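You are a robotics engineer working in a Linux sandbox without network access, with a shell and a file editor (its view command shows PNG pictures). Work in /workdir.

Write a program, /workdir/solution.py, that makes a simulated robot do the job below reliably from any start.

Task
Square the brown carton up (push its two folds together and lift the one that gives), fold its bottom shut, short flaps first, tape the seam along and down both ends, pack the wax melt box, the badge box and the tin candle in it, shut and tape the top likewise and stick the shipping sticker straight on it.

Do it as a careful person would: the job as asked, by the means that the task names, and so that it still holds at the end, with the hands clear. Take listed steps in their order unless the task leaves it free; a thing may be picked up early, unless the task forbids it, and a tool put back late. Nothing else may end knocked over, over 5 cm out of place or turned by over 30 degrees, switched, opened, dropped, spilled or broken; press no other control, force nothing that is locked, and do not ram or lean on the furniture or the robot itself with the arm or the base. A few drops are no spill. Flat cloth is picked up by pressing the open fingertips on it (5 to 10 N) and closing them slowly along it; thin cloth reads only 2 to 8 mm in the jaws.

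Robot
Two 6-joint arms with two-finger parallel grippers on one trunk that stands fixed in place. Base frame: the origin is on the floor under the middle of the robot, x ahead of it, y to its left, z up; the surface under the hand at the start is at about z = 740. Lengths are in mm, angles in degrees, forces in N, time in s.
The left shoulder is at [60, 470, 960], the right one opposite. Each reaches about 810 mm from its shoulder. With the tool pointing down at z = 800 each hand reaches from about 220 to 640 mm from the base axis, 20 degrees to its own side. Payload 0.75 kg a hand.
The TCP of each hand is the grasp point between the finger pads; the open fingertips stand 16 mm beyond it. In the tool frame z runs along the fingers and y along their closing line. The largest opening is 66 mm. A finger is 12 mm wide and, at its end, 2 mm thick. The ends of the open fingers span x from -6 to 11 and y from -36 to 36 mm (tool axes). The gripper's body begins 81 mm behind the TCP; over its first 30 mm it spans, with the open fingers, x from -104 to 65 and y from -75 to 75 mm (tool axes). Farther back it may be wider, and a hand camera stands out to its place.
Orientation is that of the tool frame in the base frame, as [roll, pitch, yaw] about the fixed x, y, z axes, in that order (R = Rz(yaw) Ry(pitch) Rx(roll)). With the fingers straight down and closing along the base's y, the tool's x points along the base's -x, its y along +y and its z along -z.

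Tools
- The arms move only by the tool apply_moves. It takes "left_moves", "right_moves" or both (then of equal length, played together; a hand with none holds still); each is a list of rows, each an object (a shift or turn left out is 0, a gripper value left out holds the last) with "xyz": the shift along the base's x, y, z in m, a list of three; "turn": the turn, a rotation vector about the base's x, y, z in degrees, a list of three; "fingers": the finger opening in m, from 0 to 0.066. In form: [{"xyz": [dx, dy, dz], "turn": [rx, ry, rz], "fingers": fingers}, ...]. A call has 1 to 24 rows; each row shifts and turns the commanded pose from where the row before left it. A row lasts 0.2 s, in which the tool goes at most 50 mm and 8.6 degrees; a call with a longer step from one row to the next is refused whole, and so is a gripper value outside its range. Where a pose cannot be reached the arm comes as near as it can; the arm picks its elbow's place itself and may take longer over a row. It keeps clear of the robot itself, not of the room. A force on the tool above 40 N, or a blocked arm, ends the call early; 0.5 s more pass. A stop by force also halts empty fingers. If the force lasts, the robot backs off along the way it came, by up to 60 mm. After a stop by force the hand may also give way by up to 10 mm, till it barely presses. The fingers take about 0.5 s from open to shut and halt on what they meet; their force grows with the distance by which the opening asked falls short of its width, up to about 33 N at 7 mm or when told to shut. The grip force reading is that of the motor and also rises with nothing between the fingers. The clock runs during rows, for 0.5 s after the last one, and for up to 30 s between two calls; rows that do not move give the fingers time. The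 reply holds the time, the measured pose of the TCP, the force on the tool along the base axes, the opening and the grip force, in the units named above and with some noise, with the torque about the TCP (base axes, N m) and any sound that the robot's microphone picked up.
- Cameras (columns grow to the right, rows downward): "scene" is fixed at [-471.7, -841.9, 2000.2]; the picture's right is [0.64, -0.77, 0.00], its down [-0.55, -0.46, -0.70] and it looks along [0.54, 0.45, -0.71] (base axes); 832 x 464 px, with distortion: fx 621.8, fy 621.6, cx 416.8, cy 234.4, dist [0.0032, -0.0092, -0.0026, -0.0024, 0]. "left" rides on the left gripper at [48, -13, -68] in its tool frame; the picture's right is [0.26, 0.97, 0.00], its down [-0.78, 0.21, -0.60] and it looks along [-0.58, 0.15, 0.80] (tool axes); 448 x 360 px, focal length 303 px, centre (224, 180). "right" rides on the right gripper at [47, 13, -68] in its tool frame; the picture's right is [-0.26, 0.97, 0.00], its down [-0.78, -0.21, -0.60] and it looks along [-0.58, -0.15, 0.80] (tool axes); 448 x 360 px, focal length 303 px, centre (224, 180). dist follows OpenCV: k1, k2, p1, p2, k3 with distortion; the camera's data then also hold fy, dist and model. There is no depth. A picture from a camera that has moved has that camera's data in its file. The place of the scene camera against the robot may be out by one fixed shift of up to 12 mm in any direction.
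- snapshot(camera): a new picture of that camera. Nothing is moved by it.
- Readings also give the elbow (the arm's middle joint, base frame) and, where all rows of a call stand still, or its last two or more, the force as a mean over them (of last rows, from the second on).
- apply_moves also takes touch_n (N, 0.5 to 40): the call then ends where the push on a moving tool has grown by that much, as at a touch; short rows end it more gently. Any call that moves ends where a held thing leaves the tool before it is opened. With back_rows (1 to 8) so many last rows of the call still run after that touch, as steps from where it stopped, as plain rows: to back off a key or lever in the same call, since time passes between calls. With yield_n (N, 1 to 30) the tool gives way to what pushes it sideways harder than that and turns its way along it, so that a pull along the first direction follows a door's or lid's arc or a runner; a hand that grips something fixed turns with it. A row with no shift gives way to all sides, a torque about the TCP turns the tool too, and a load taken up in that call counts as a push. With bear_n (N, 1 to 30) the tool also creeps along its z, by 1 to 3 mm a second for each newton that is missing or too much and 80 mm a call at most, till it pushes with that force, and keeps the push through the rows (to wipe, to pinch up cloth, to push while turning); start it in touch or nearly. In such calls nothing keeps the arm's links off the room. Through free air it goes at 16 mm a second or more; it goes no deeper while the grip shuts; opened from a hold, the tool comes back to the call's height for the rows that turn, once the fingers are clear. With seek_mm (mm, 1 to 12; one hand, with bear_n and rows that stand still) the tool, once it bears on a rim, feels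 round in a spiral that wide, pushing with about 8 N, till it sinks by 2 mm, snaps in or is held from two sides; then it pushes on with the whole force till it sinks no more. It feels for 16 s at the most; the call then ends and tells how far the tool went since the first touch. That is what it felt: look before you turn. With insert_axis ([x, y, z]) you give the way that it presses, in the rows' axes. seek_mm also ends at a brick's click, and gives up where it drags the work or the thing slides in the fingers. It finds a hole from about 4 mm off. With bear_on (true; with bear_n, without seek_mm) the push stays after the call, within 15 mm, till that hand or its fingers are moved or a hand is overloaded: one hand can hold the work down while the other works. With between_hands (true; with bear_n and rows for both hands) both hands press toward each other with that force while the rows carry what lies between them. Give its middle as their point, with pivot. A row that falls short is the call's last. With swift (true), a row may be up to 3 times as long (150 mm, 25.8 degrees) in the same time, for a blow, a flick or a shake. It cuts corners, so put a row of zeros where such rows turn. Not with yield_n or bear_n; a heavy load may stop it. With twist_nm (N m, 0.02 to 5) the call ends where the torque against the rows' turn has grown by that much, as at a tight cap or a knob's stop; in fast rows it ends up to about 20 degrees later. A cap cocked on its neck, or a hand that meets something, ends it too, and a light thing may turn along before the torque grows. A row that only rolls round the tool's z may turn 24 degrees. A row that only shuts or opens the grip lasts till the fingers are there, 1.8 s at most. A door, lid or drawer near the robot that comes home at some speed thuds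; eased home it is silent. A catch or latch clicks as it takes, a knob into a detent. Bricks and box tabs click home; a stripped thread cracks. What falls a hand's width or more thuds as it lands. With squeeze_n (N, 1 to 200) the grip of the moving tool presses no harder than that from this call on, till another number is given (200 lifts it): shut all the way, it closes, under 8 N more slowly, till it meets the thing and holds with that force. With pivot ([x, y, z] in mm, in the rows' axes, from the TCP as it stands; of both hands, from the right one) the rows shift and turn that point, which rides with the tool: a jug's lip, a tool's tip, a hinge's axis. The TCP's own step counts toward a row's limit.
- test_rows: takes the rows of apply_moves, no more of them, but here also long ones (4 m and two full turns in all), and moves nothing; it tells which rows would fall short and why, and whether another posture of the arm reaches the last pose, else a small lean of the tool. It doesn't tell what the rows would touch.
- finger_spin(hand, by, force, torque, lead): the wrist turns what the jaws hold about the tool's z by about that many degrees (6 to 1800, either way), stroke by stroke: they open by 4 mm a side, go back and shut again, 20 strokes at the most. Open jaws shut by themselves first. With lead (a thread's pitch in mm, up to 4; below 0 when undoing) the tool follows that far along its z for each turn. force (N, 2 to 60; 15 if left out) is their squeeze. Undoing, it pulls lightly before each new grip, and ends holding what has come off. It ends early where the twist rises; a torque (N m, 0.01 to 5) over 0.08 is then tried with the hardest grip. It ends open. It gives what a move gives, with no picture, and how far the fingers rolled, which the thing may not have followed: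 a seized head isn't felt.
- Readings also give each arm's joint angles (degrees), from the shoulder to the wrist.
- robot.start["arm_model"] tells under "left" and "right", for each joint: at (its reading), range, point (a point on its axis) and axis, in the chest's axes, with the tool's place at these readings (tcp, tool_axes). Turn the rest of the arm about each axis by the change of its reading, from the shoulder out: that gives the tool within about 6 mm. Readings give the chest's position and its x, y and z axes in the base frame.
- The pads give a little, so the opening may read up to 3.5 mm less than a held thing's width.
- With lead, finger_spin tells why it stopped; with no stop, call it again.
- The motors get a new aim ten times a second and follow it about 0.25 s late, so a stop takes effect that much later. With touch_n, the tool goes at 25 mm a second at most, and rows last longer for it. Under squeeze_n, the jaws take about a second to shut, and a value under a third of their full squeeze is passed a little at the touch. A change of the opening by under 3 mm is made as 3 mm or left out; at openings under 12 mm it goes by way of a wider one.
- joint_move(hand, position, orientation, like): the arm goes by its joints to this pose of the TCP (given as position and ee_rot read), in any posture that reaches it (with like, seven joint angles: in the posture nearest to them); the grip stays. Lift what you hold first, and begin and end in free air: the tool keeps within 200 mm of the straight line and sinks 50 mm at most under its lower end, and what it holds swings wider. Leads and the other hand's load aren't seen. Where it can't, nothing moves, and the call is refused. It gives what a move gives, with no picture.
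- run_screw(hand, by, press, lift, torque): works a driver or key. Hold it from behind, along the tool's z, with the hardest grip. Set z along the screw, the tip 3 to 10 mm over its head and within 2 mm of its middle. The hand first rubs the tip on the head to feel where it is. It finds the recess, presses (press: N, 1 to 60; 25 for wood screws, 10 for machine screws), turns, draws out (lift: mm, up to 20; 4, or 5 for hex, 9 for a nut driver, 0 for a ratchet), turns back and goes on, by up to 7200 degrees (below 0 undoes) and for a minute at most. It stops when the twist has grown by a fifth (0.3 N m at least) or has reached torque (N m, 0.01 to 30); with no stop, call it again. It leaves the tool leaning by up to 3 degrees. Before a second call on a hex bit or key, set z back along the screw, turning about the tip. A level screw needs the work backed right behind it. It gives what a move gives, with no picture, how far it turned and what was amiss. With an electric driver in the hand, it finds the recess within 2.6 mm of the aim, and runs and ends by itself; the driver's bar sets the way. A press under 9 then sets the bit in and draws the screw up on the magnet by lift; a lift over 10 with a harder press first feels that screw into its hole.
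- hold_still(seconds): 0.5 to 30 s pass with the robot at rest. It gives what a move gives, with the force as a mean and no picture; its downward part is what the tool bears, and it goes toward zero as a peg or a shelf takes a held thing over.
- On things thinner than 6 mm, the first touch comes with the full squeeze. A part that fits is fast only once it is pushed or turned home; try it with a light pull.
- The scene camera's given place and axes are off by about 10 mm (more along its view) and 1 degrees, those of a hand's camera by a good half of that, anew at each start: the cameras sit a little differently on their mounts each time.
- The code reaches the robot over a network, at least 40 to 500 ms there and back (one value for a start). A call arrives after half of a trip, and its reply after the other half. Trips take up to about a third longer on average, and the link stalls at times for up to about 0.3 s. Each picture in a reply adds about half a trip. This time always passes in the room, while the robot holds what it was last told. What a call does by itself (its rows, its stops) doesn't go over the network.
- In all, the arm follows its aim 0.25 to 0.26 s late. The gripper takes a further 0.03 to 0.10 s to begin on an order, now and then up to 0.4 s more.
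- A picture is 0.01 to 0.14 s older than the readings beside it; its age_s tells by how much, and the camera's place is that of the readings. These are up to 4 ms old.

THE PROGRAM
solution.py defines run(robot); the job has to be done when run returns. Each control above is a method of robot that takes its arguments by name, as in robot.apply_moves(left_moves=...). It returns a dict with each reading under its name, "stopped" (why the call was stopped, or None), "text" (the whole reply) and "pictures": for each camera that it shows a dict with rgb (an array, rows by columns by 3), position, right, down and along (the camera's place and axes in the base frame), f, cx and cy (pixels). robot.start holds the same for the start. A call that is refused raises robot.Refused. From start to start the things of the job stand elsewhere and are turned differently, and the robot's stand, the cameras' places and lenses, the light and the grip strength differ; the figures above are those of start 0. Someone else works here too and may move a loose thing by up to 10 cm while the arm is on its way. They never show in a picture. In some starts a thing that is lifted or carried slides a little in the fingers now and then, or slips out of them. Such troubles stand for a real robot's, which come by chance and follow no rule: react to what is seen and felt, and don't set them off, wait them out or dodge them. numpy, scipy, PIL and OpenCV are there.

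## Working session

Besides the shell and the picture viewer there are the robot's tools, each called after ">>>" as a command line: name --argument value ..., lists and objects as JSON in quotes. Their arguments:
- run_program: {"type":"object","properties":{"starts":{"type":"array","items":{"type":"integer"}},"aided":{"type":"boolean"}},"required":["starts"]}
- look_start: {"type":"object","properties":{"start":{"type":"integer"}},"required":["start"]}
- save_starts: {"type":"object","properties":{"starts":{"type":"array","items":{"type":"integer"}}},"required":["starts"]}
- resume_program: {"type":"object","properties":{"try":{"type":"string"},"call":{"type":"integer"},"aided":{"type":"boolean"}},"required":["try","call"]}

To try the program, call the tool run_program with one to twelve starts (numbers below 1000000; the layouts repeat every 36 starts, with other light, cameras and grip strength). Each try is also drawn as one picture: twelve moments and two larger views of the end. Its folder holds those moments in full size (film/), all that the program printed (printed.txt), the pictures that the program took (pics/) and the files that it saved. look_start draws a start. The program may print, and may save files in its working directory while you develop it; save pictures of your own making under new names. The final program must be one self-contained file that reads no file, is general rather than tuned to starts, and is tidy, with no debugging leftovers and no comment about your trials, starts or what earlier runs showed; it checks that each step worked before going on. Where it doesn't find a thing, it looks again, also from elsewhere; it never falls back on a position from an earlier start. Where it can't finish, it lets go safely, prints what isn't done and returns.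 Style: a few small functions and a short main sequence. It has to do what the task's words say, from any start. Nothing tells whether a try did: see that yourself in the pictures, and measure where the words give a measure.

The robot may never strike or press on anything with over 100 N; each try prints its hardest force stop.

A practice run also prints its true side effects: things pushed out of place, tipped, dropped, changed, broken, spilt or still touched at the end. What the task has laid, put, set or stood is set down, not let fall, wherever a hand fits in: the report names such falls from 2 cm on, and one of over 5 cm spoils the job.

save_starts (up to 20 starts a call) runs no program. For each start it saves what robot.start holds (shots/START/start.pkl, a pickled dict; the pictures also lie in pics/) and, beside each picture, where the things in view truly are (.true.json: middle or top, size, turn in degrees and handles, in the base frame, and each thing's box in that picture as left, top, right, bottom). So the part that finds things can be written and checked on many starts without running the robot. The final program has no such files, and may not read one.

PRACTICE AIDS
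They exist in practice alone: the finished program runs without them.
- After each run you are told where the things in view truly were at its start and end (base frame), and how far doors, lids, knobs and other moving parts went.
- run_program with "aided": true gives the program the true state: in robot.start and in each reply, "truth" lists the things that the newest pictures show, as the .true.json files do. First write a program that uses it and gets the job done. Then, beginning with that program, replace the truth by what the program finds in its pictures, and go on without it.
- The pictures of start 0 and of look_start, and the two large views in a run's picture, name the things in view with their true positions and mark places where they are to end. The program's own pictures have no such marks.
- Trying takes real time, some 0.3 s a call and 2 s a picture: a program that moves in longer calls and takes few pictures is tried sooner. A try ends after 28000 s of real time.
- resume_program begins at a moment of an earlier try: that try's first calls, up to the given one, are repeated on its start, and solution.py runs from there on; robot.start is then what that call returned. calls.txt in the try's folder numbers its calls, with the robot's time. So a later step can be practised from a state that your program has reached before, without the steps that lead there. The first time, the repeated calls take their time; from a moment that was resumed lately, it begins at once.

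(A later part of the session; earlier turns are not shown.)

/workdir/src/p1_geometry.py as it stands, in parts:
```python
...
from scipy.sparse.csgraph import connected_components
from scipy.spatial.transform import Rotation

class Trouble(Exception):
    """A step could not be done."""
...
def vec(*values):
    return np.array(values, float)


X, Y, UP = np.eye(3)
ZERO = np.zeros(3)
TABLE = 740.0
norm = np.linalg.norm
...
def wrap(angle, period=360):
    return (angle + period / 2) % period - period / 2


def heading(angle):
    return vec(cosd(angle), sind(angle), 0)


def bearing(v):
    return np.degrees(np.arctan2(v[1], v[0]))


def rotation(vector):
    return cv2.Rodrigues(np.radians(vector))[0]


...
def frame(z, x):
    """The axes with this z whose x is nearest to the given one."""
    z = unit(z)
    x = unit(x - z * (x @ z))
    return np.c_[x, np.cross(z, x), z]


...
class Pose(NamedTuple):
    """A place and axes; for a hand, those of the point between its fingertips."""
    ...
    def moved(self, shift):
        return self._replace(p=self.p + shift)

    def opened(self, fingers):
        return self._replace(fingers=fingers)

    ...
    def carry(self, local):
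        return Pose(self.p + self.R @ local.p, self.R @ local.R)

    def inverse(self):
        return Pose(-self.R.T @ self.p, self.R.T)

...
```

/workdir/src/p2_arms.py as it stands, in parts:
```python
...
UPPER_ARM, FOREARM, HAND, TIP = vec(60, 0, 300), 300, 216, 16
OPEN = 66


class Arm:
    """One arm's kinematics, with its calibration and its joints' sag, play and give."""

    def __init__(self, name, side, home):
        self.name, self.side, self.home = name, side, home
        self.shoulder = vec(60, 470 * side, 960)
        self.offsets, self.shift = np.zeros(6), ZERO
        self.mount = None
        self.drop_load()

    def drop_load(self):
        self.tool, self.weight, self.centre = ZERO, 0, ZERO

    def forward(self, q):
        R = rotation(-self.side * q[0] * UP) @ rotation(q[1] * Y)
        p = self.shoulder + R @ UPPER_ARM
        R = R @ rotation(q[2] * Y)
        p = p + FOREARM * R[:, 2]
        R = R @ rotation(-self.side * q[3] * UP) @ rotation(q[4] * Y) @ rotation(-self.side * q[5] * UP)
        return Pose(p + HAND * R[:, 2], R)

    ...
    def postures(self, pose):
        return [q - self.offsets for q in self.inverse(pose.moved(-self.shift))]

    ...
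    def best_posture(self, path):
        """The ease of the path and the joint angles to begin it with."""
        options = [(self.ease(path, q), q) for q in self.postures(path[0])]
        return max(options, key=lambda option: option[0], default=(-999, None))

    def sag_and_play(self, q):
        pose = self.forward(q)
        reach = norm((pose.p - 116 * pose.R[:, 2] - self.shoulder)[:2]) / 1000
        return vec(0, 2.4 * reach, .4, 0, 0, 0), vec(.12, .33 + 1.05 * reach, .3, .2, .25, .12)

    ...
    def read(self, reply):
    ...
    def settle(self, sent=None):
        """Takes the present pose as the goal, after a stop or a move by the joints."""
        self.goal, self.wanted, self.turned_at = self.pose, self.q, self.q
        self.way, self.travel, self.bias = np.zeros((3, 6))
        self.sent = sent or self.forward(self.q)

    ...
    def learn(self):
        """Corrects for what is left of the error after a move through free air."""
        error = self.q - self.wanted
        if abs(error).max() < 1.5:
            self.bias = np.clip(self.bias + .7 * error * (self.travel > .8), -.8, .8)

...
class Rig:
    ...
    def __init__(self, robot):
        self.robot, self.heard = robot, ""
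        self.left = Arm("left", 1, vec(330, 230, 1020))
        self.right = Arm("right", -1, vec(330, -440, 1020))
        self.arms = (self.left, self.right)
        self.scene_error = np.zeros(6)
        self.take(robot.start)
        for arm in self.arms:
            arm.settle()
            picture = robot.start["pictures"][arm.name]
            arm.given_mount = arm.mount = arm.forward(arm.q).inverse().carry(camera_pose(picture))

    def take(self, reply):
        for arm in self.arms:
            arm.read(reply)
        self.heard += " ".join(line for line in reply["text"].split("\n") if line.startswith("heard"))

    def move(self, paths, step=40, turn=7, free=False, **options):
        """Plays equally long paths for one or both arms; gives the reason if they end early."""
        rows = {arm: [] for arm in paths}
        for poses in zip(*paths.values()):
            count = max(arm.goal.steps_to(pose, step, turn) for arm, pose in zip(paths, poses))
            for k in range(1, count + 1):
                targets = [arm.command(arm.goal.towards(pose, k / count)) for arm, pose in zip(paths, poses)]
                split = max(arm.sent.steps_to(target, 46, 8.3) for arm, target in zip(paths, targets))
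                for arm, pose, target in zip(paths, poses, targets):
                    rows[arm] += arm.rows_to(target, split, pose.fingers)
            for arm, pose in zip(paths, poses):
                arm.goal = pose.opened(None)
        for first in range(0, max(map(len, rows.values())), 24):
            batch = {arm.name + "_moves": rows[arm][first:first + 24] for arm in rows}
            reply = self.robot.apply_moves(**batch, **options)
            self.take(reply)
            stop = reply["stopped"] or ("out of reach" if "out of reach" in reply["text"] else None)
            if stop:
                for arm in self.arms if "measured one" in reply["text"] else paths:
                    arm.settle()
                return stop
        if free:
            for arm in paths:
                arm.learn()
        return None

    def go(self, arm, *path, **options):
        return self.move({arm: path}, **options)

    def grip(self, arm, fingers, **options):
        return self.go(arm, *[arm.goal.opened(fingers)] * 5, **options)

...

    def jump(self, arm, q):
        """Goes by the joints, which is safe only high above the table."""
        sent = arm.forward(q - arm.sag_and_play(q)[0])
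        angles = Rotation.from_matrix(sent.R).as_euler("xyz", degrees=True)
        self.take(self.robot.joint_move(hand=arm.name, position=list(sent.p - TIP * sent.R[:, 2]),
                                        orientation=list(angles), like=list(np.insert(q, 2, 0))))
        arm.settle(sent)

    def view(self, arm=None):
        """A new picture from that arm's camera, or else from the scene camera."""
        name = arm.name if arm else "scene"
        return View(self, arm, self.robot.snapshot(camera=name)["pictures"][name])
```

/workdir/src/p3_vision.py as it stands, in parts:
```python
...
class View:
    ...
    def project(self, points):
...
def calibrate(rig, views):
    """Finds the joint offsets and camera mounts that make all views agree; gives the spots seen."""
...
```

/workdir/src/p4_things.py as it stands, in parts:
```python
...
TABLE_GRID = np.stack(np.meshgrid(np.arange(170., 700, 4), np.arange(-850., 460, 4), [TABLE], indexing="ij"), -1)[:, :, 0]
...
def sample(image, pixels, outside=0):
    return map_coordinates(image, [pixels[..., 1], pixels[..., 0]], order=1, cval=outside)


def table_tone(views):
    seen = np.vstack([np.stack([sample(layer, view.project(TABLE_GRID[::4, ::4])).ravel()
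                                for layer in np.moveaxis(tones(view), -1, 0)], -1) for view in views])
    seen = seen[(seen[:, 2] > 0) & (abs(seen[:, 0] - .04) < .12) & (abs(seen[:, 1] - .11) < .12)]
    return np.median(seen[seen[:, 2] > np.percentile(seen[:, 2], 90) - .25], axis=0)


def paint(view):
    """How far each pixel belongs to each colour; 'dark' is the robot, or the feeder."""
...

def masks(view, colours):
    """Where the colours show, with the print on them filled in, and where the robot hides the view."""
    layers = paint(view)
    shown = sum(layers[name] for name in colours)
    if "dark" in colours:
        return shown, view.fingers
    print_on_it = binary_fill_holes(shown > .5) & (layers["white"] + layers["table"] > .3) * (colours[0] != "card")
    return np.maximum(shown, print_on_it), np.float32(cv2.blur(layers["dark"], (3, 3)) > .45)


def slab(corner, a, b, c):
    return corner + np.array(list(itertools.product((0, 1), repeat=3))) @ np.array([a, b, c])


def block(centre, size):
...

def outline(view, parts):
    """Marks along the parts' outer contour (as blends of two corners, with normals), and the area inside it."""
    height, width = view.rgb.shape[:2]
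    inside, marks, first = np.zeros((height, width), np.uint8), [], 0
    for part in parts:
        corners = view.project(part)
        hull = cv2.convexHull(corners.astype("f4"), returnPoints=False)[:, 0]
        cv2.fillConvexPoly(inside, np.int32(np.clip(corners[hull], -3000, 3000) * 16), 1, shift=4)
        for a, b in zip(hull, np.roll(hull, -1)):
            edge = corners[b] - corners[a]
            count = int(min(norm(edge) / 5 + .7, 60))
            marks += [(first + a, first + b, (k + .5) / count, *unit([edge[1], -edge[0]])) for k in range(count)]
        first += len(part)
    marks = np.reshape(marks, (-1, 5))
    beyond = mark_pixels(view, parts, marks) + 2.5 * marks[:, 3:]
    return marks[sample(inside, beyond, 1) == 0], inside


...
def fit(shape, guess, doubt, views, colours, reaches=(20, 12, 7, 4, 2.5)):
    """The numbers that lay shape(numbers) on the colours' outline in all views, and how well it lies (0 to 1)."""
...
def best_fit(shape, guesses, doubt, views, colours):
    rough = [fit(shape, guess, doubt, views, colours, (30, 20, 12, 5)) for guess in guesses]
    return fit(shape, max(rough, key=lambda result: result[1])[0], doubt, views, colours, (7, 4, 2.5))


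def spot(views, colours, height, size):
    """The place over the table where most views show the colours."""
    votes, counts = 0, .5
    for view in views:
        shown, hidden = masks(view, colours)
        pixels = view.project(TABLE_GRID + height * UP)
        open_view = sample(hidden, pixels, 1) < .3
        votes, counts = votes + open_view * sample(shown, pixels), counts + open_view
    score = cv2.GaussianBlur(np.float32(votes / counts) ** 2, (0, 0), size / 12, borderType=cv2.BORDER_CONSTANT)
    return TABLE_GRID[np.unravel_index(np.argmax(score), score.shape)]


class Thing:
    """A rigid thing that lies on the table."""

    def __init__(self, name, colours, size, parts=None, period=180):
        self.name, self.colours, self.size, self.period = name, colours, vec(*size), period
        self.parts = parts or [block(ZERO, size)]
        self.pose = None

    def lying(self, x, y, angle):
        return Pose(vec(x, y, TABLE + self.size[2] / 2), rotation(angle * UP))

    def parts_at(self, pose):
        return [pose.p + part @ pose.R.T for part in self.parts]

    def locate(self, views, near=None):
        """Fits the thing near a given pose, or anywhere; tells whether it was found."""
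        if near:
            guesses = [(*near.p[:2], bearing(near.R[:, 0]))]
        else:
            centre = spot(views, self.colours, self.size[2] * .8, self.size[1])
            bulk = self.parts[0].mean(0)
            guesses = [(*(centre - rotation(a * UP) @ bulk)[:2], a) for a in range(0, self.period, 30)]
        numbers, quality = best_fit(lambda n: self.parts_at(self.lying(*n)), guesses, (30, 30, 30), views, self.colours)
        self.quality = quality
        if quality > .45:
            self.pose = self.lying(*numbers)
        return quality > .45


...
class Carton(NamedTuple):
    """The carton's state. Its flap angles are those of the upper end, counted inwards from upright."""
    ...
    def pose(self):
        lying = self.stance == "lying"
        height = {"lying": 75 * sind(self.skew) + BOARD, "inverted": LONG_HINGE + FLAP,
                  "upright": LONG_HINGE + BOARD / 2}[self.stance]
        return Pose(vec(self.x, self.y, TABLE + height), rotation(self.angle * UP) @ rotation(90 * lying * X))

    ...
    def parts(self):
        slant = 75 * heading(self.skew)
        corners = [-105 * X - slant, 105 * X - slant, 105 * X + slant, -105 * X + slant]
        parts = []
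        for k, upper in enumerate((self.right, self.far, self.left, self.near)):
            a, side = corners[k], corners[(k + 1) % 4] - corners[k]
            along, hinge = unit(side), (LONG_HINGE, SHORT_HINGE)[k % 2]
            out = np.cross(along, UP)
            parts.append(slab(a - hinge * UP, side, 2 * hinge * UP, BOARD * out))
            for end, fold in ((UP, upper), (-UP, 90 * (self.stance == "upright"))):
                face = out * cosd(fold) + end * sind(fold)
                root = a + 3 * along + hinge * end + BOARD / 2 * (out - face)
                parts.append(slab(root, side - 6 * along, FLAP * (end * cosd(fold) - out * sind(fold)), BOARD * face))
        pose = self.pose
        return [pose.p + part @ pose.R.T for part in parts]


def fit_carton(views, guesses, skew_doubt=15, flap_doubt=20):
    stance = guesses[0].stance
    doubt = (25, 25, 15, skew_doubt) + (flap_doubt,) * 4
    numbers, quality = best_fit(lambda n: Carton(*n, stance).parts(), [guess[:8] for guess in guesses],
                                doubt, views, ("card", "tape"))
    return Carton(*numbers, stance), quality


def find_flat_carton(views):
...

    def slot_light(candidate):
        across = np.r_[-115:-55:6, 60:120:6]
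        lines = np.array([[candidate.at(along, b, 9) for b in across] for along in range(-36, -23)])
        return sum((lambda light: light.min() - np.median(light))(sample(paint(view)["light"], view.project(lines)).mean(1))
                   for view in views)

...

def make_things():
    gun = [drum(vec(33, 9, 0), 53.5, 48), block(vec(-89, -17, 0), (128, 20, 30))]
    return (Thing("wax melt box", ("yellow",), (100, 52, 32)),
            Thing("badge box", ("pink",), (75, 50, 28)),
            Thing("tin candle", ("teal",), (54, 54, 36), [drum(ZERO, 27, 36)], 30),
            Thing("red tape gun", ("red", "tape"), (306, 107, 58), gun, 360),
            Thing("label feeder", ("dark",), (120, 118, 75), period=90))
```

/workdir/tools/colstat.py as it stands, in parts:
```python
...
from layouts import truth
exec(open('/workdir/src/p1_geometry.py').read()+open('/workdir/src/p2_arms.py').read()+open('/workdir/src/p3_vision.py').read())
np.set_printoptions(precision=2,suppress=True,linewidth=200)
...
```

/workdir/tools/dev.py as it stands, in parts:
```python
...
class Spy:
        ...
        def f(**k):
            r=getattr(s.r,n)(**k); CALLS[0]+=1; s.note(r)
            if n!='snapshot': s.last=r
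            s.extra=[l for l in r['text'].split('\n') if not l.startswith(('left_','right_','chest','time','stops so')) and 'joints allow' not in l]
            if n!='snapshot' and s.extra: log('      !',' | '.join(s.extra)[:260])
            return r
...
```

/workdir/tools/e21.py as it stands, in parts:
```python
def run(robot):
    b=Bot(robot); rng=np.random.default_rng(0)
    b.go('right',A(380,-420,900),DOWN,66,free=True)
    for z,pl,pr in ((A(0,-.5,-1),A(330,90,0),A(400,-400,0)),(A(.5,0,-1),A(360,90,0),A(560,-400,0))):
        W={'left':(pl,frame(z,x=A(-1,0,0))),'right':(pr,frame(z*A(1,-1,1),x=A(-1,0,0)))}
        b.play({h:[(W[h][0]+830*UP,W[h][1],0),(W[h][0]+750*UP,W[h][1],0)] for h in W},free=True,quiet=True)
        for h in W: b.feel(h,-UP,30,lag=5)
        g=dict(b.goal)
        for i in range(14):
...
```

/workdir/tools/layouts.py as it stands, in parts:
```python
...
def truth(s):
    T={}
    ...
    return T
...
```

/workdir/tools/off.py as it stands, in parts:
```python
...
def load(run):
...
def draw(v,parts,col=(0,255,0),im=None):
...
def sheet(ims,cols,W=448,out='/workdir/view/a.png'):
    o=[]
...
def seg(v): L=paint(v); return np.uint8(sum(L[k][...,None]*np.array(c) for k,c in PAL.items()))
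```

```bash
cd /workdir; python3 - <<'E'
import sys; sys.path.insert(0,'tools')
from layouts import truth
for s in range(36):
    T=truth(s); f=T.get('label feeder'); g=T.get('red tape gun'); k=T.get('shipping sticker')
    print(s, f and (f['centre'][:2],f['yaw']), k and k['yaw'], g and (g['centre'][:2],g['yaw']))
E
grep -n "feel\|slide" tools/e20.py tools/e21.py | head; sed -n 1,14p tools/e20.py
```

```text
0 ([498.0, 141.0], -103.0) -103.0 ([506.0, -491.0], -8.0)
1 ([490.0, 198.0], -69.0) -69.0 None
2 ([565.0, 177.0], -92.0) -92.0 None
3 ([353.0, 216.0], -94.0) -94.0 None
4 ([495.0, 240.0], -74.0) -74.0 None
5 ([530.0, 140.0], -90.0) -90.0 None
6 None -104.0 None
7 ([470.0, 150.0], -72.0) -72.0 None
8 ([497.0, -14.0], -96.0) -96.0 ([334.0, -598.0], 23.0)
9 None -74.0 ([402.0, -680.0], -16.0)
10 ([579.0, 148.0], -91.0) -91.0 None
11 ([463.0, 291.0], -95.0) -95.0 None
12 ([580.0, 240.0], -90.0) -90.0 None
13 ([536.0, 4.0], -88.0) -88.0 ([443.0, -577.0], 20.0)
14 ([481.0, 244.0], -61.0) -61.0 ([439.0, -399.0], 25.0)
15 None -74.0 None
16 ([489.0, 222.0], -97.0) -97.0 ([430.0, -467.0], -7.0)
17 ([480.0, 290.0], -90.0) -90.0 None
18 ([563.0, 166.0], -85.0) -85.0 None
19 None -88.0 None
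20 ([551.0, 5.0], -88.0) -88.0 ([454.0, -571.0], 19.0)
21 ([527.0, 209.0], -89.0) -89.0 None
22 ([477.0, 220.0], -75.0) -75.0 ([499.0, -502.0], 3.0)
23 None -93.0 None
24 ([413.0, 117.0], -96.0) -96.0 None
25 ([573.0, 133.0], -59.0) -59.0 None
26 None -76.0 None
27 None -93.0 None
28 ([547.0, 296.0], -92.0) -92.0 None
29 None -90.0 None
30 ([585.0, 210.0], -91.0) -91.0 ([379.0, -330.0], 9.0)
31 None -81.0 ([408.0, -609.0], 19.0)
32 None -90.0 None
33 ([580.0, 290.0], -90.0) -90.0 None
34 None -113.0 None
35 ([536.0, 105.0], -111.0) -111.0 ([504.0, -456.0], 24.0)
tools/e21.py:7:        for h in W: b.feel(h,-UP,30,lag=5)
def run(robot):
    b=Bot(robot)
    b.go('right',A(380,-420,900),DOWN,66,free=True)
    def where():
        B=truth_box(b); u,v=B['R'][:,0],B['R'][:,1]; o=B['o']*A(1,1,0)+TABLE*UP
        return u,v,lambda a,c,z:o+a*u+c*v+z*UP
    u,v,P=where(); L=28
    RL=frame(sind(L)*u-cosd(L)*UP,x=-v); RR=frame(-sind(L)*u-cosd(L)*UP,x=-v)
    b.play({'left':[(P(-118,0,70),RL,0)],'right':[(P(270,0,70),RR,0)]},free=True,quiet=True)
    b.play({'left':[(P(-118,0,12),RL,0)],'right':[(P(270,0,12),RR,0)]},free=True,quiet=True)
    Z={}
    for h in SIDE:
        r=[]
        for i in range(20):
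```

```bash
cd /workdir; cat > /tmp/t.py <<'E'
exec(open('/workdir/tools/off.py').read())
ims=[]
for r in ('077_start16','077_start3'):
    rig,V,T=load(r); print(T['label feeder'],T['shipping sticker'])
    for v in (V[9],V[10]): ims+=[v.rgb[...,::-1],seg(v)]
sheet(ims,4,400)
E
python3 /tmp/t.py
```

```text
{'name': 'label feeder', 'centre': [489.0, 222.0, 777.0], 'size': [120.0, 118.0, 75.0], 'yaw': -97.0, 'tilt': 0, 'foot_top_z': [740.0, 815.0]} {'name': 'shipping sticker', 'centre': [463.0, 225.0, 815.0], 'size': [76.0, 114.0, 0.0], 'yaw': -97.0, 'tilt': 0, 'foot_top_z': [814.0, 816.0]}
{'name': 'label feeder', 'centre': [353.0, 216.0, 777.0], 'size': [120.0, 118.0, 75.0], 'yaw': -94.0, 'tilt': 0, 'foot_top_z': [740.0, 815.0]} {'name': 'shipping sticker', 'centre': [327.0, 218.0, 815.0], 'size': [76.0, 114.0, 0.0], 'yaw': -94.0, 'tilt': 0, 'foot_top_z': [814.0, 816.0]}
```

View /workdir/view/a.png

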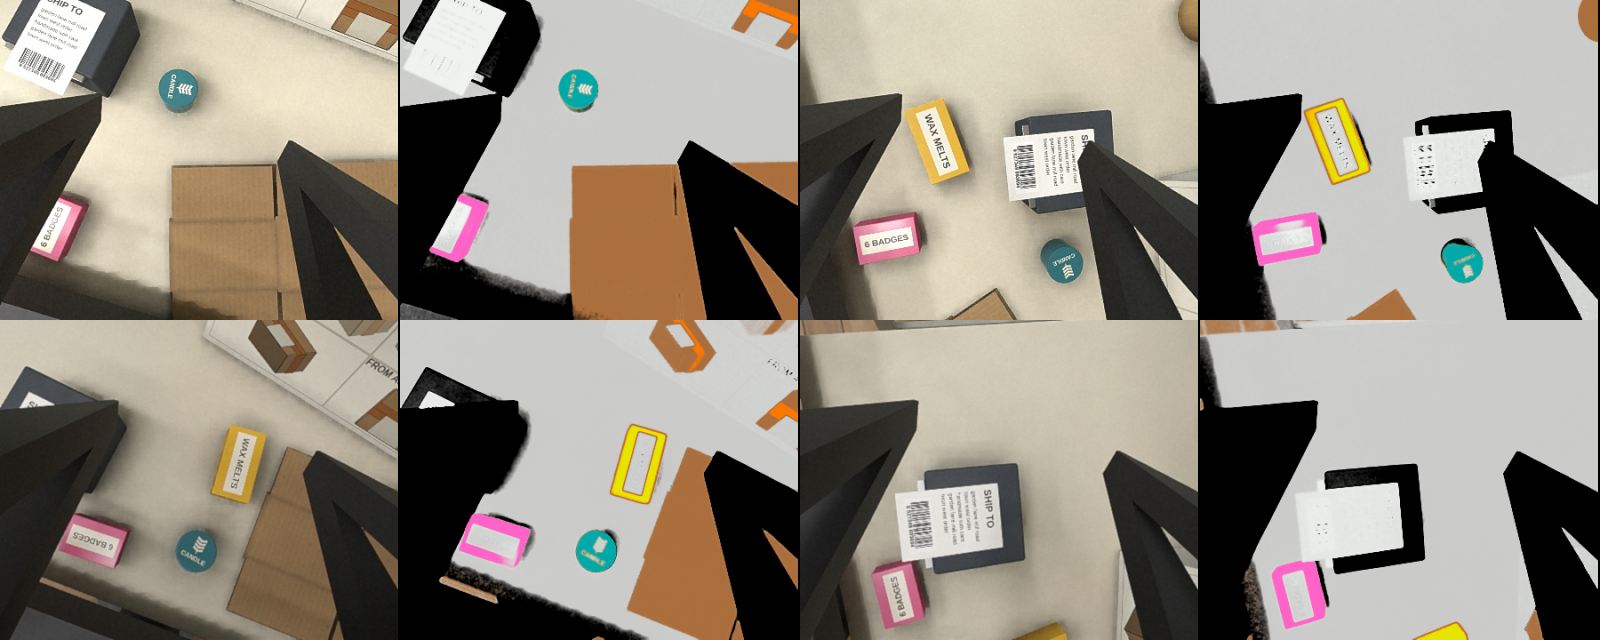

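```bash
cd /workdir; python3 - <<'E'
import re
p=open('src/p1_geometry.py').read()
p=p.replace("from scipy.spatial.transform import Rotation","from scipy.spatial import cKDTree\nfrom scipy.spatial.transform import Rotation")
p+='''

def on_table(x, y, angle, height=0):
    return Pose(vec(x, y, TABLE + height), rotation(angle * UP))


def slab(corner, a, b, c):
    return corner + np.array(list(itertools.product((0, 1), repeat=3))) @ np.array([a, b, c])


def block(centre, size):
    return slab(centre - vec(*size) / 2, *np.diag(size))


def drum(centre, radius, height):
    return np.array([centre + radius * heading(a) + z * UP for a in range(0, 360, 18) for z in (-height / 2, height / 2)])


def placed(pose, parts):
    return [pose.p + part @ pose.R.T for part in parts]


def cloud(slabs):
    """Points that fill the slabs."""
    points = []
    for corners in slabs:
        edges = corners[[4, 2, 1]] - corners[0]
        blends = np.meshgrid(*[np.linspace(0, 1, int(norm(edge) / 9) + 2) for edge in edges])
        points.append(corners[0] + np.reshape(blends, (3, -1)).T @ edges)
    return np.vstack(points)


def gap(obstacles, slabs):
    """How near the slabs come to the obstacles (a tree of points), up to 40 mm."""
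    return min(obstacles.query(cloud(slabs), distance_upper_bound=40)[0].min(), 40)
'''
open('src/p1_geometry.py','w').write(p)

p=open('src/p2_arms.py').read()
p=p.replace('''OPEN = 66
''','''OPEN = 66
HAND_PARTS = [slab(vec(-8, 33 * side, 0), 16 * X, 3 * side * Y, vec(0, 24 * side, -68)) for side in (1, -1)] + [
    block(vec(0, 0, -112), (36, 150, 30)), block(vec(-82, 0, -122), (44, 42, 36)),
    block(vec(56, 0, -90), (18, 30, 16)), block(vec(0, 0, -170), (50, 60, 90))]
''')
p=p.replace('''        self.mount = None
        self.drop_load()
''','''        self.mount = self.finger_mask = None
        self.drop_load()
''')
p=p.replace('''        options = [(self.ease(path, q), q) for q in self.postures(path[0])]
''','''        path = [Pose(self.home, path[0].R), *path, Pose(self.home, path[-1].R)]
        options = [(self.ease(path, q), q) for q in self.postures(path[0])]
''').replace('''"""The ease of the path and the joint angles to begin it with."""''','''"""The ease of the path, from home and back there, and the joint angles to begin it with."""''')
p=p.replace("vec(330, 230, 1020)","vec(340, 220, 1030)").replace("vec(330, -440, 1020)","vec(360, -400, 1030)")
p=p.replace('''gives the reason if they end early."""''','''it is trouble if they end early."""''')
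p=p.replace('''                    arm.settle()
                return stop
''','''                    arm.settle()
                raise Trouble(f"a move was stopped: {stop}")
''').replace('''                arm.learn()
        return None
''','''                arm.learn()
''').replace("return self.move({arm: path}","self.move({arm: path}").replace("return self.go(arm, *[","self.go(arm, *[")
a=p.index("    def jump(self"); b=p.index("    def view(self")
p=p[:a]+'''    def jump(self, arm, q):
        """Goes by the joints, which is safe only high above the table; if need be with the wrist raised."""
        raised = [np.r_[0, -20, 100, arm.q[3:] + part * (q - arm.q)[3:]] for part in (0, .33, .67, 1)]
        for stops in ([q], raised + [q]):
            try:
                for stop in stops:
                    sent = arm.forward(stop - arm.sag_and_play(stop)[0])
                    angles = Rotation.from_matrix(sent.R).as_euler("xyz", degrees=True)
                    self.take(self.robot.joint_move(hand=arm.name, position=list(sent.p - TIP * sent.R[:, 2]),
                                                    orientation=list(angles), like=list(np.insert(stop, 2, 0))))
                    arm.settle(sent)
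                return
            except self.robot.Refused:
                continue
        raise Trouble(f"the {arm.name} arm finds no way to its next posture")

    def enter(self, paths):
        """Takes the hands to the first poses of their paths, in postures that can follow them."""
        for arm, path in paths.items():
            ease, q = arm.best_posture(path)
            if ease < 0:
                raise Trouble(f"the {arm.name} arm cannot follow its path")
            self.jump(arm, q)
        self.move({arm: path[:1] for arm, path in paths.items()}, free=True)

    def leave(self, *arms):
        self.move({arm: [Pose(arm.home, arm.goal.R, OPEN)] * 3 for arm in arms})

    def withdraw(self):
        """Lets go and backs both hands off from wherever they are."""
        for arm in self.arms:
            arm.drop_load()
            back = arm.pose.moved(-40 * arm.pose.R[:, 2])
            ways = [[arm.pose.opened(min(arm.opening + 14, OPEN))] * 4, [back], [back.moved(70 * UP)]]
            for way in ways * int(norm(arm.pose.p - arm.home) > 150) + [[Pose(arm.home, arm.pose.R, OPEN)] * 3]:
                try:
                    self.go(arm, *way, step=25)
                except Trouble:
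                    arm.settle()

    def touch_table(self, arms):
        """Lowers the hands until each stalls under a growing force; gives their heights then."""
        seen, heights = {arm: [] for arm in arms}, {}
        for _ in range(25):
            self.move({arm: [arm.goal.moved(-UP)] for arm in arms if arm not in heights})
            for arm in set(arms) - set(heights):
                seen[arm].append((arm.pose.p[2], arm.force[2]))
                z, force = np.transpose(seen[arm])
                rise = force[-1] - np.median(force[:-2]) if len(z) > 2 else 0
                if rise > 14 or rise > 5.5 and z[-3] - z[-1] < .6:
                    heights[arm] = z[-1]
            if len(heights) == len(arms):
                return heights
        raise Trouble("the table is not where it should be")

'''+p[b:]
open('src/p2_arms.py','w').write(p)

p=open('src/p4_things.py').read()
a=p.index("def slab("); b=p.index("def outline(")
p=p[:a]+p[b:]
a=p.index("def masks("); b=p.index("def outline(")
p=p[:a]+'''def masks(view, colours):
    """Where the colours show, with the print on them filled in, and where the robot hides the view."""
    layers = paint(view)
    shown = sum(layers[name] for name in colours)
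    hidden = np.float32(cv2.blur(layers["dark"], (3, 3)) > .45)
    if colours == ("dark",):
        return shown, 0 * hidden
    if colours == ("white",):
        return np.maximum(shown, binary_fill_holes(shown > .5) & (shown < .5)), view.arm.finger_mask if view.arm else hidden
    print_on_it = binary_fill_holes(shown > .5) & (layers["white"] + layers["table"] > .3) * (colours[0] != "card")
    return np.maximum(shown, print_on_it), hidden


'''+p[b:]
a=p.index("def spot("); b=p.index("BOARD = ")
p=p[:a]+'''def spot(views, colours, height, size):
    """The place over the table where most views show the colours; a sticker must also have dark around it."""
    def score(colours):
        votes, counts = 0, .5
        for view in views:
            shown, hidden = masks(view, colours)
            pixels = view.project(TABLE_GRID + height * UP)
            open_view = sample(hidden, pixels, 1) < .3
            votes, counts = votes + open_view * sample(shown, pixels), counts + open_view
        return cv2.GaussianBlur(np.float32(votes / counts) ** 2, (0, 0), size / 12, borderType=cv2.BORDER_CONSTANT)

    total = score(colours) * (score(("dark",)) if colours == ("white",) else 1)
    return TABLE_GRID[np.unravel_index(np.argmax(total), total.shape)]


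class Thing:
    """A rigid thing on the table, with the parts that show its colours and those that take up room."""

    def __init__(self, name, colours, size, period=180, parts=None, solids=None):
        self.name, self.colours, self.size, self.period = name, colours, vec(*size), period
        self.solids = solids or [block(ZERO, size)]
        self.parts = parts or self.solids
        self.pose = None

    def lying(self, x, y, angle):
        return on_table(x, y, angle, self.size[2] / 2)

    def locate(self, views, anywhere=True):
        """Fits the thing where it was last seen, or else anywhere; tells whether it was found."""
        def search():
            bulk = self.parts[0].mean(0)
            centre = spot(views, self.colours, self.size[2] / 2 + self.parts[0][:, 2].max() - 5, self.size[1])
            return [(*(centre - rotation(a * UP) @ bulk)[:2], a) for a in range(-self.period // 2, self.period // 2, 30)]

        def stay():
            return [(*self.pose.p[:2], bearing(self.pose.R[:, 0]))]

        for guesses in [stay] * (self.pose is not None) + [search] * anywhere:
            numbers, quality = best_fit(lambda n: placed(self.lying(*n), self.parts), guesses(), (30, 30, 30),
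                                        views, self.colours)
            if quality > .45:
                self.pose = self.lying(*numbers)
                return True
        return False


'''+p[b:]
p=p.replace('''        pose = self.pose
        return [pose.p + part @ pose.R.T for part in parts]
''','''        return placed(self.pose, parts)

    def put(self, place):
        return self._replace(x=place[0], y=place[1], angle=place[2])

    def is_at(self, place, distance=10, turn=5):
        return np.hypot(self.x - place[0], self.y - place[1]) < distance and abs(wrap(self.angle - place[2])) < turn
''')
a=p.index("def fit_carton("); b=p.index("    def slot_light")
p=p[:a]+'''def fit_carton(views, guesses):
    """The state that lies best on the pictures, starting from each guess, and how well it lies."""
    def refine(carton, reaches):
        flat = carton.skew < 8
        doubt = (25, 25, 15, 2 if flat else 15) + (.01 if carton.stance == "lying" else 20,) * 4
        numbers, quality = fit(lambda n: Carton(*n, carton.stance).parts(), carton[:8], doubt, views,
                               ("card", "tape"), reaches)
        return Carton(*numbers, carton.stance), quality

    best = max((refine(guess, (30, 20, 12, 5)) for guess in guesses), key=lambda result: result[1])
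    return refine(best[0], (7, 4, 2.5))


def find_flat_carton(views):
    """Its outline gives its place; the slots between the upper layer's flaps tell which fold is which."""
    x, y, _ = spot(views, ("card",), 5, 250)
    carton, quality = fit_carton(views, [Carton(x, y, angle, 2) for angle in range(-180, 0, 30)])

'''+p[b:]
a=p.index("def make_things(")
p=p[:a].rstrip()+"\n"
open('src/p4_things.py','w').write(p)
E
cat > src/p5_job.py <<'E'


# ---------------------------------------------------------------- looking

def look(rig, arm, eye, target, rolls=range(0, 360, 20)):
    """Aims the arm's camera from eye at target, with the nearest of the rolls; gives its picture, if it can."""
    level = frame(target - eye, np.cross(target - eye, UP))
    cameras = [Pose(eye, level @ rotation(roll * UP) @ rotation(-6 * X)) for roll in rolls]
    poses = [camera.carry(arm.mount.inverse()) for camera in cameras]
    options = [q for pose in poses for q in arm.postures(pose) if arm.ease([pose], q) > 8]
    if not options:
        return []
    rig.jump(arm, min(options, key=lambda q: abs(q - arm.q).max()))
    return [rig.view(arm)]


def look_over_table(rig, x=340):
    views = []
    for arm, y in zip(rig.arms[:1] * 2 + rig.arms[1:] * 2, (30, 280, -220, -520)):
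        views += look(rig, arm, vec(x, y, 1130), vec(420, y, TABLE))
    return views + [rig.view()]


def survey(rig):
    """Calibrates the arms and cameras on the leaflet's print; gives pictures of the whole table."""
    views = []
    for arm in rig.arms:
        views += look(rig, arm, vec(300, 420 * arm.side - 100, 1150), vec(700, -150, 850), [0])
    views.append(rig.view())
    leaflet = np.median(calibrate(rig, views), axis=0)
    for arm in rig.arms:
        for back, aside, height, roll in ((380, 60, 1100, 0), (400, 130, 1200, 90), (330, 200, 1060, 180),
                                          (380, 100, 1030, 270), (300, 260, 1130, 45), (420, 220, 1090, -70)):
            eye = vec(max(leaflet[0] - back, 280), np.clip(leaflet[1], -200, 0) + aside * arm.side, height)
            views += look(rig, arm, eye, leaflet, [roll - 20, roll, roll + 20])
        views += look(rig, arm, arm.home + 100 * UP, vec(400, -100, TABLE))
    table = look_over_table(rig)
    calibrate(rig, views + table)
    for arm in (None, *rig.arms):
        own = [view for view in views + table if view.arm is arm]
        rig.table_tones[arm] = table_tone(own)
        if arm:
            arm.finger_mask = np.float32(cv2.blur(np.min([paint(view)["dark"] for view in own], axis=0), (7, 7)) > .15)
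    return table + [view for view in views if view.arm and view.camera.R[2, 2] < -.6]


class Job:
    """The robot and what it knows of the things on the table."""

    def __init__(self, robot):
        self.rig = Rig(robot)
        self.goods = (Thing("wax melt box", ("yellow",), (100, 52, 32)),
                      Thing("badge box", ("pink",), (75, 50, 28)),
                      Thing("tin candle", ("teal",), (54, 54, 36), 30, [drum(ZERO, 27, 36)]))
        self.gun = Thing("tape gun", ("red", "tape"), (306, 107, 58), 360,
                         [drum(vec(33, 9, 0), 53.5, 48), block(vec(-89, -17, 0), (128, 20, 30))])
        sticker = block(vec(-26, 0, 37.5), (114, 76, .2))
        self.feeder = Thing("sticker", ("white",), (118, 120, 75), 180, [sticker], [sticker, block(ZERO, (118, 120, 75))])
        self.packed, self.carton, self.guesses, self.views, self.gun_place = [], None, [], [], None

    def obstacles(self, *things):
        return cKDTree(cloud([part for thing in things for part in placed(thing.pose, thing.solids)]))

    def clear_place(self, places, sweep):
        """The first of the places where what sweep(place) takes up keeps clear of the label feeder."""
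        feeder = self.obstacles(self.feeder)
        return max(places, key=lambda place: min(gap(feeder, sweep(place)), 14))

    def find(self, thing):
        """Looks for a thing where it was last seen, then all over the table."""
        rig, place = self.rig, thing.pose and thing.pose.p
        if thing.pose:
            arm = rig.left if place[1] > -100 else rig.right
            eye = place + (arm.home - place) * min(1, 130 / norm((arm.home - place)[:2]))
            if thing.locate(look(rig, arm, vec(min(eye[0], 430), eye[1], 1110), place) + [rig.view()]):
                return
        if not any(thing.locate(look_over_table(rig, x)) for x in (340, 270, 400)):
            raise Trouble(f"the {thing.name} is nowhere to be seen")

    def expect(self, **changes):
        """Tells what the carton will be like if the coming moves work."""
        self.guesses = [self.carton._replace(**changes), self.carton]

    def see_carton(self):
        """The carton as it is now; it is looked at again if the hands have been at it."""
        rig = self.rig
        for eye_x in (340, 260, 420) if self.guesses else ():
            target = self.guesses[0].pose.p
            self.views = [view for arm in rig.arms for view in look(rig, arm, vec(eye_x, arm.home[1] + 40 * arm.side, 1130), target)]
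            self.views.append(rig.view())
            carton, quality = fit_carton(self.views, self.guesses)
            if quality < .6:
                x, y, _ = spot(self.views, ("card",), carton.pose.p[2] - TABLE, 150)
                shifted = [guess.put((x, y, guess.angle + turn)) for guess in self.guesses for turn in (0, -40, 40, 90)]
                carton, quality = fit_carton(self.views, shifted)
            if quality >= .6:
                self.carton, self.guesses = carton, []
                break
        if self.guesses:
            raise Trouble("the carton is not in a state that is recognised")
        return self.carton

    def approach(self, paths, **changes):
        """Takes the hands to the start of their paths and makes sure that the carton has stayed meanwhile."""
        self.expect()
        self.rig.enter(paths)
        carton, quality = fit_carton([self.rig.view(arm) for arm in (None, *paths)], [self.carton])
        if quality < .4 or not carton.is_at(self.carton[:3], 14, 7):
            raise Trouble("the carton has been moved")
        self.expect(**changes)

    def repeat(self, step, *args, tries=4):
        """Runs a step, which looks first and tells if all is as it should be already, until it does tell so."""
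        trouble = "it did not work"
        for _ in range(tries + 1):
            try:
                if step(self, *args):
                    return
            except Trouble as error:
                trouble = error
                self.rig.withdraw()
        raise Trouble(trouble)


def find_everything(job):
    views = survey(job.rig)
    for thing in (*job.goods, job.gun, job.feeder):
        if not thing.locate(views):
            job.find(thing)
    job.gun_place = job.gun.pose
    for x in (270, 400, None):
        job.carton, quality = find_flat_carton(views)
        if quality > .6:
            return
        views = x and look_over_table(job.rig, x)
    raise Trouble("the carton is nowhere to be seen")
E
rm src/p5_steps.py
sed -i 's/        self.scene_error = np.zeros(6)/        self.scene_error, self.table_tones = np.zeros(6), {}/' src/p2_arms.py
cat > /tmp/t.py <<'E'
exec(open('/workdir/tools/off.py').read())
ims=[]
for r in ('077_start16','077_start3'):
    rig,V,T=load(r)
    for arm in rig.arms: arm.finger_mask=np.float32(cv2.blur(np.min([paint(v)["dark"] for v in V if v.arm is arm],axis=0),(7,7))>.15)
    Rig=lambda r:rig
    job=Job(None); views=[V[i] for i in (9,10,17,18,19)]
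    for t,n in zip((*job.goods,job.gun,job.feeder),('wax melt box','badge box','tin candle','red tape gun','label feeder')):
        t0=time.time(); ok=t.locate(views); print(n,ok,ok and (t.pose.p-T[n]['centre'],round(wrap(bearing(t.pose.R[:,0])-T[n]['yaw'],90),1)),round(time.time()-t0,1))
    ims+=[draw(V[10],placed(job.feeder.pose,job.feeder.parts)),cv2.cvtColor(np.uint8(masks(V[10],("white",))[0]*200+rig.left.finger_mask*55),cv2.COLOR_GRAY2BGR)]
    ims+=[draw(V[18],placed(job.gun.pose,job.gun.parts)),seg(V[18])]
sheet(ims,4,400)
E
python3 /tmp/t.py
```

```text
wax melt box True (array([-3.2,  1.4,  0. ]), np.float64(-1.4)) 0.9
badge box True (array([-3. ,  0.3,  0. ]), np.float64(0.2)) 0.6
tin candle True (array([-2.6,  0.9,  0. ]), np.float64(15.5)) 0.2
red tape gun True (array([3.3, 0.4, 0. ]), np.float64(-1.0)) 1.4
label feeder True (array([-0.9,  1.5,  0.5]), np.float64(0.5)) 0.7
wax melt box True (array([2.8, 1.5, 0. ]), np.float64(-0.6)) 0.8
badge box True (array([1.4, 2.3, 0. ]), np.float64(-0.2)) 0.6
tin candle True (array([0.8, 1.7, 0. ]), np.float64(-31.3)) 0.2
red tape gun True (array([ 8.2, -0.9,  0. ]), np.float64(0.2)) 1.3
label feeder False False 0.7Traceback (most recent call last):
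  File "/tmp/t.py", line 10, in <module>
    ims+=[draw(V[10],placed(job.feeder.pose,job.feeder.parts)),cv2.cvtColor(np.uint8(masks(V[10],("white",))[0]*200+rig.left.finger_mask*55),cv2.COLOR_GRAY2BGR)]
                     ~~~~~~^^^^^^^^^^^^^^^^^^^^^^^^^^^^^^^^^^
  File "<string>", line 129, in placed
AttributeError: 'NoneType' object has no attribute 'p'
```

View /workdir/view/a.png

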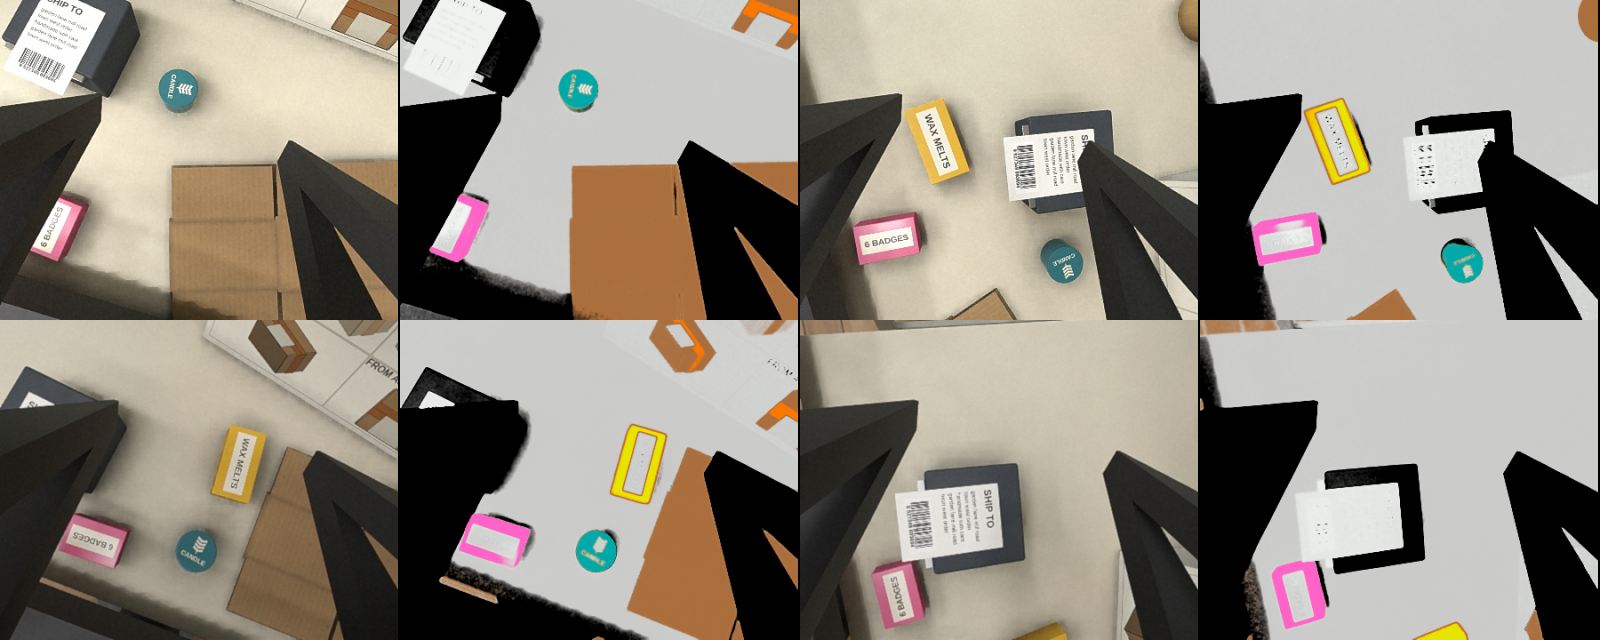

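```bash
cd /workdir; cat > /tmp/t.py <<'E'
exec(open('/workdir/tools/off.py').read())
ims=[]
for r in ('077_start16','077_start3'):
    rig,V,T=load(r)
    for arm in rig.arms: arm.finger_mask=np.float32(cv2.blur(np.min([paint(v)["dark"] for v in V if v.arm is arm],axis=0),(7,7))>.15)
    Rig=lambda r:rig
    job=Job(None); views=[V[i] for i in (9,10,17,18,19)]
    print(spot(views,("white",),70,120))
    t=T['label feeder']; f=job.feeder
    print(best_fit(lambda n: placed(f.lying(*n), f.parts),[(*t['centre'][:2],t['yaw']+90)],(30,30,30),views,f.colours))
    P=placed(f.lying(*t['centre'][:2],t['yaw']+90),f.parts)
    ims+=[draw(V[10],P,(0,0,255),cv2.cvtColor(np.uint8(masks(V[10],("white",))[0]*200+rig.left.finger_mask*55),cv2.COLOR_GRAY2BGR))]
    ims+=[draw(V[9],P,(0,0,255),cv2.cvtColor(np.uint8(masks(V[9],("white",))[0]*200+rig.left.finger_mask*55),cv2.COLOR_GRAY2BGR))]
    t=T['red tape gun']; P=placed(job.gun.lying(*t['centre'][:2],t['yaw']),job.gun.parts)
    ims+=[draw(V[18],P),draw(V[18],P,(0,255,0),seg(V[18]))]
sheet(ims,4,400)
E
python3 /tmp/t.py
```

```text
[486. 202. 740.]
(array([488.1, 223.5,  -6.5]), np.float64(0.5875388981579311))
[350. 214. 740.]
(array([355.6, 219. ,  -3.2]), np.float64(0.4160848300862791))
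```

View /workdir/view/a.png

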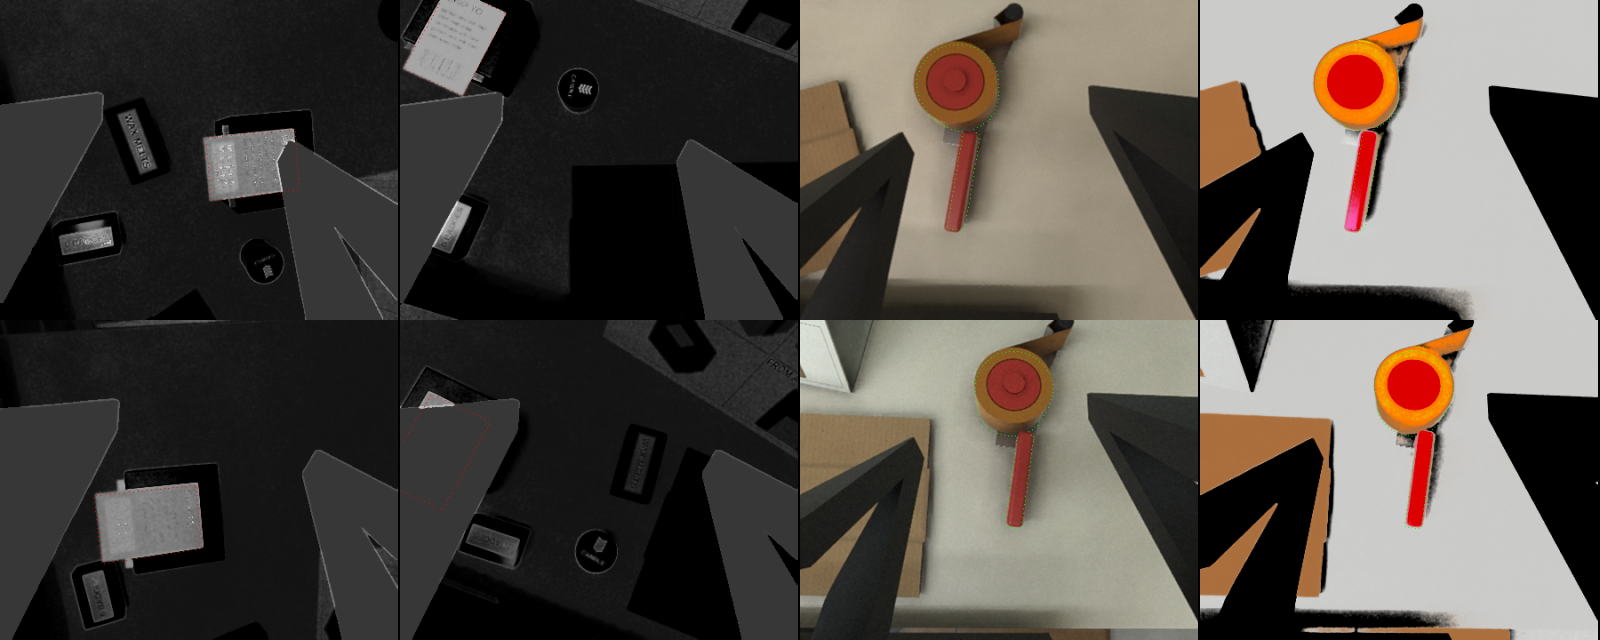

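```bash
cd /workdir; python3 - <<'E'
p=open('src/p4_things.py').read()
p=p.replace('''        return np.maximum(shown, binary_fill_holes(shown > .5) & (shown < .5)), view.arm.finger_mask if view.arm else hidden
''','''        shown = np.clip((shown + layers["wall"] - .25) / .35, 0, 1)
        return np.maximum(shown, binary_fill_holes(shown > .5)), view.arm.finger_mask if view.arm else hidden
''')
open('src/p4_things.py','w').write(p)
E
cat > /tmp/t.py <<'E'
exec(open('/workdir/tools/off.py').read())
ims=[]
for r in ('077_start16','077_start3'):
    rig,V,T=load(r)
    for arm in rig.arms: arm.finger_mask=np.float32(cv2.blur(np.min([paint(v)["dark"] for v in V if v.arm is arm],axis=0),(7,7))>.15)
    Rig=lambda r:rig
    job=Job(None); views=[V[i] for i in (9,10,17,18,19)]
    t=T['label feeder']; f=job.feeder; print(t['centre'],t['yaw'])
    print(best_fit(lambda n: placed(f.lying(*n), f.parts),[(*t['centre'][:2],t['yaw']+90)],(30,30,30),views,f.colours))
    t=T['red tape gun']; print(t)
    def shape(n): return placed(job.gun.lying(*n[:3]),[drum(vec(33,9,n[3]),n[4],n[5]),block(vec(n[6],n[7],n[8]),n[9:12])])
    print(fit(shape,(*t['centre'][:2],t['yaw'],0,53.5,48,-89,-17,0,128,20,30),(5,5,2,3,3,3,3,3,3,5,3,5),[v for v in V if v.arm is not rig.left],("red","tape","pink"),(7,4,3,2.5)))
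E
python3 /tmp/t.py
```

```text
[489.0, 222.0, 777.0] -97.0
(array([487.3, 223.2,  -6.7]), np.float64(0.8904357848080058))
{'name': 'red tape gun', 'centre': [430.0, -467.0, 769.0], 'size': [307.0, 125.0, 58.0], 'yaw': -7.0, 'tilt': 0, 'foot_top_z': [740.0, 798.0], 'handles': [[335.0, -472.0, 769.0]]}
(array([ 431.7, -465.6,   -7.5,    1.6,   53. ,   50.2,  -91.5,  -16.2,    5.2,  127.9,   18.9,   26.3]), np.float64(0.7760457398660833))
[353.0, 216.0, 777.0] -94.0
(array([354.7, 219. ,  -3.6]), np.float64(0.8593964816780508))
{'name': 'red tape gun', 'centre': [467.0, -556.0, 769.0], 'size': [307.0, 125.0, 58.0], 'yaw': -7.0, 'tilt': 0, 'foot_top_z': [740.0, 798.0], 'handles': [[372.0, -562.0, 769.0]]}
(array([ 473.8, -555.9,   -6.2,    2.5,   52.4,   48. ,  -91. ,  -17.2,   -0.1,  127.7,   18.5,   28.4]), np.float64(0.844908495814363))
```

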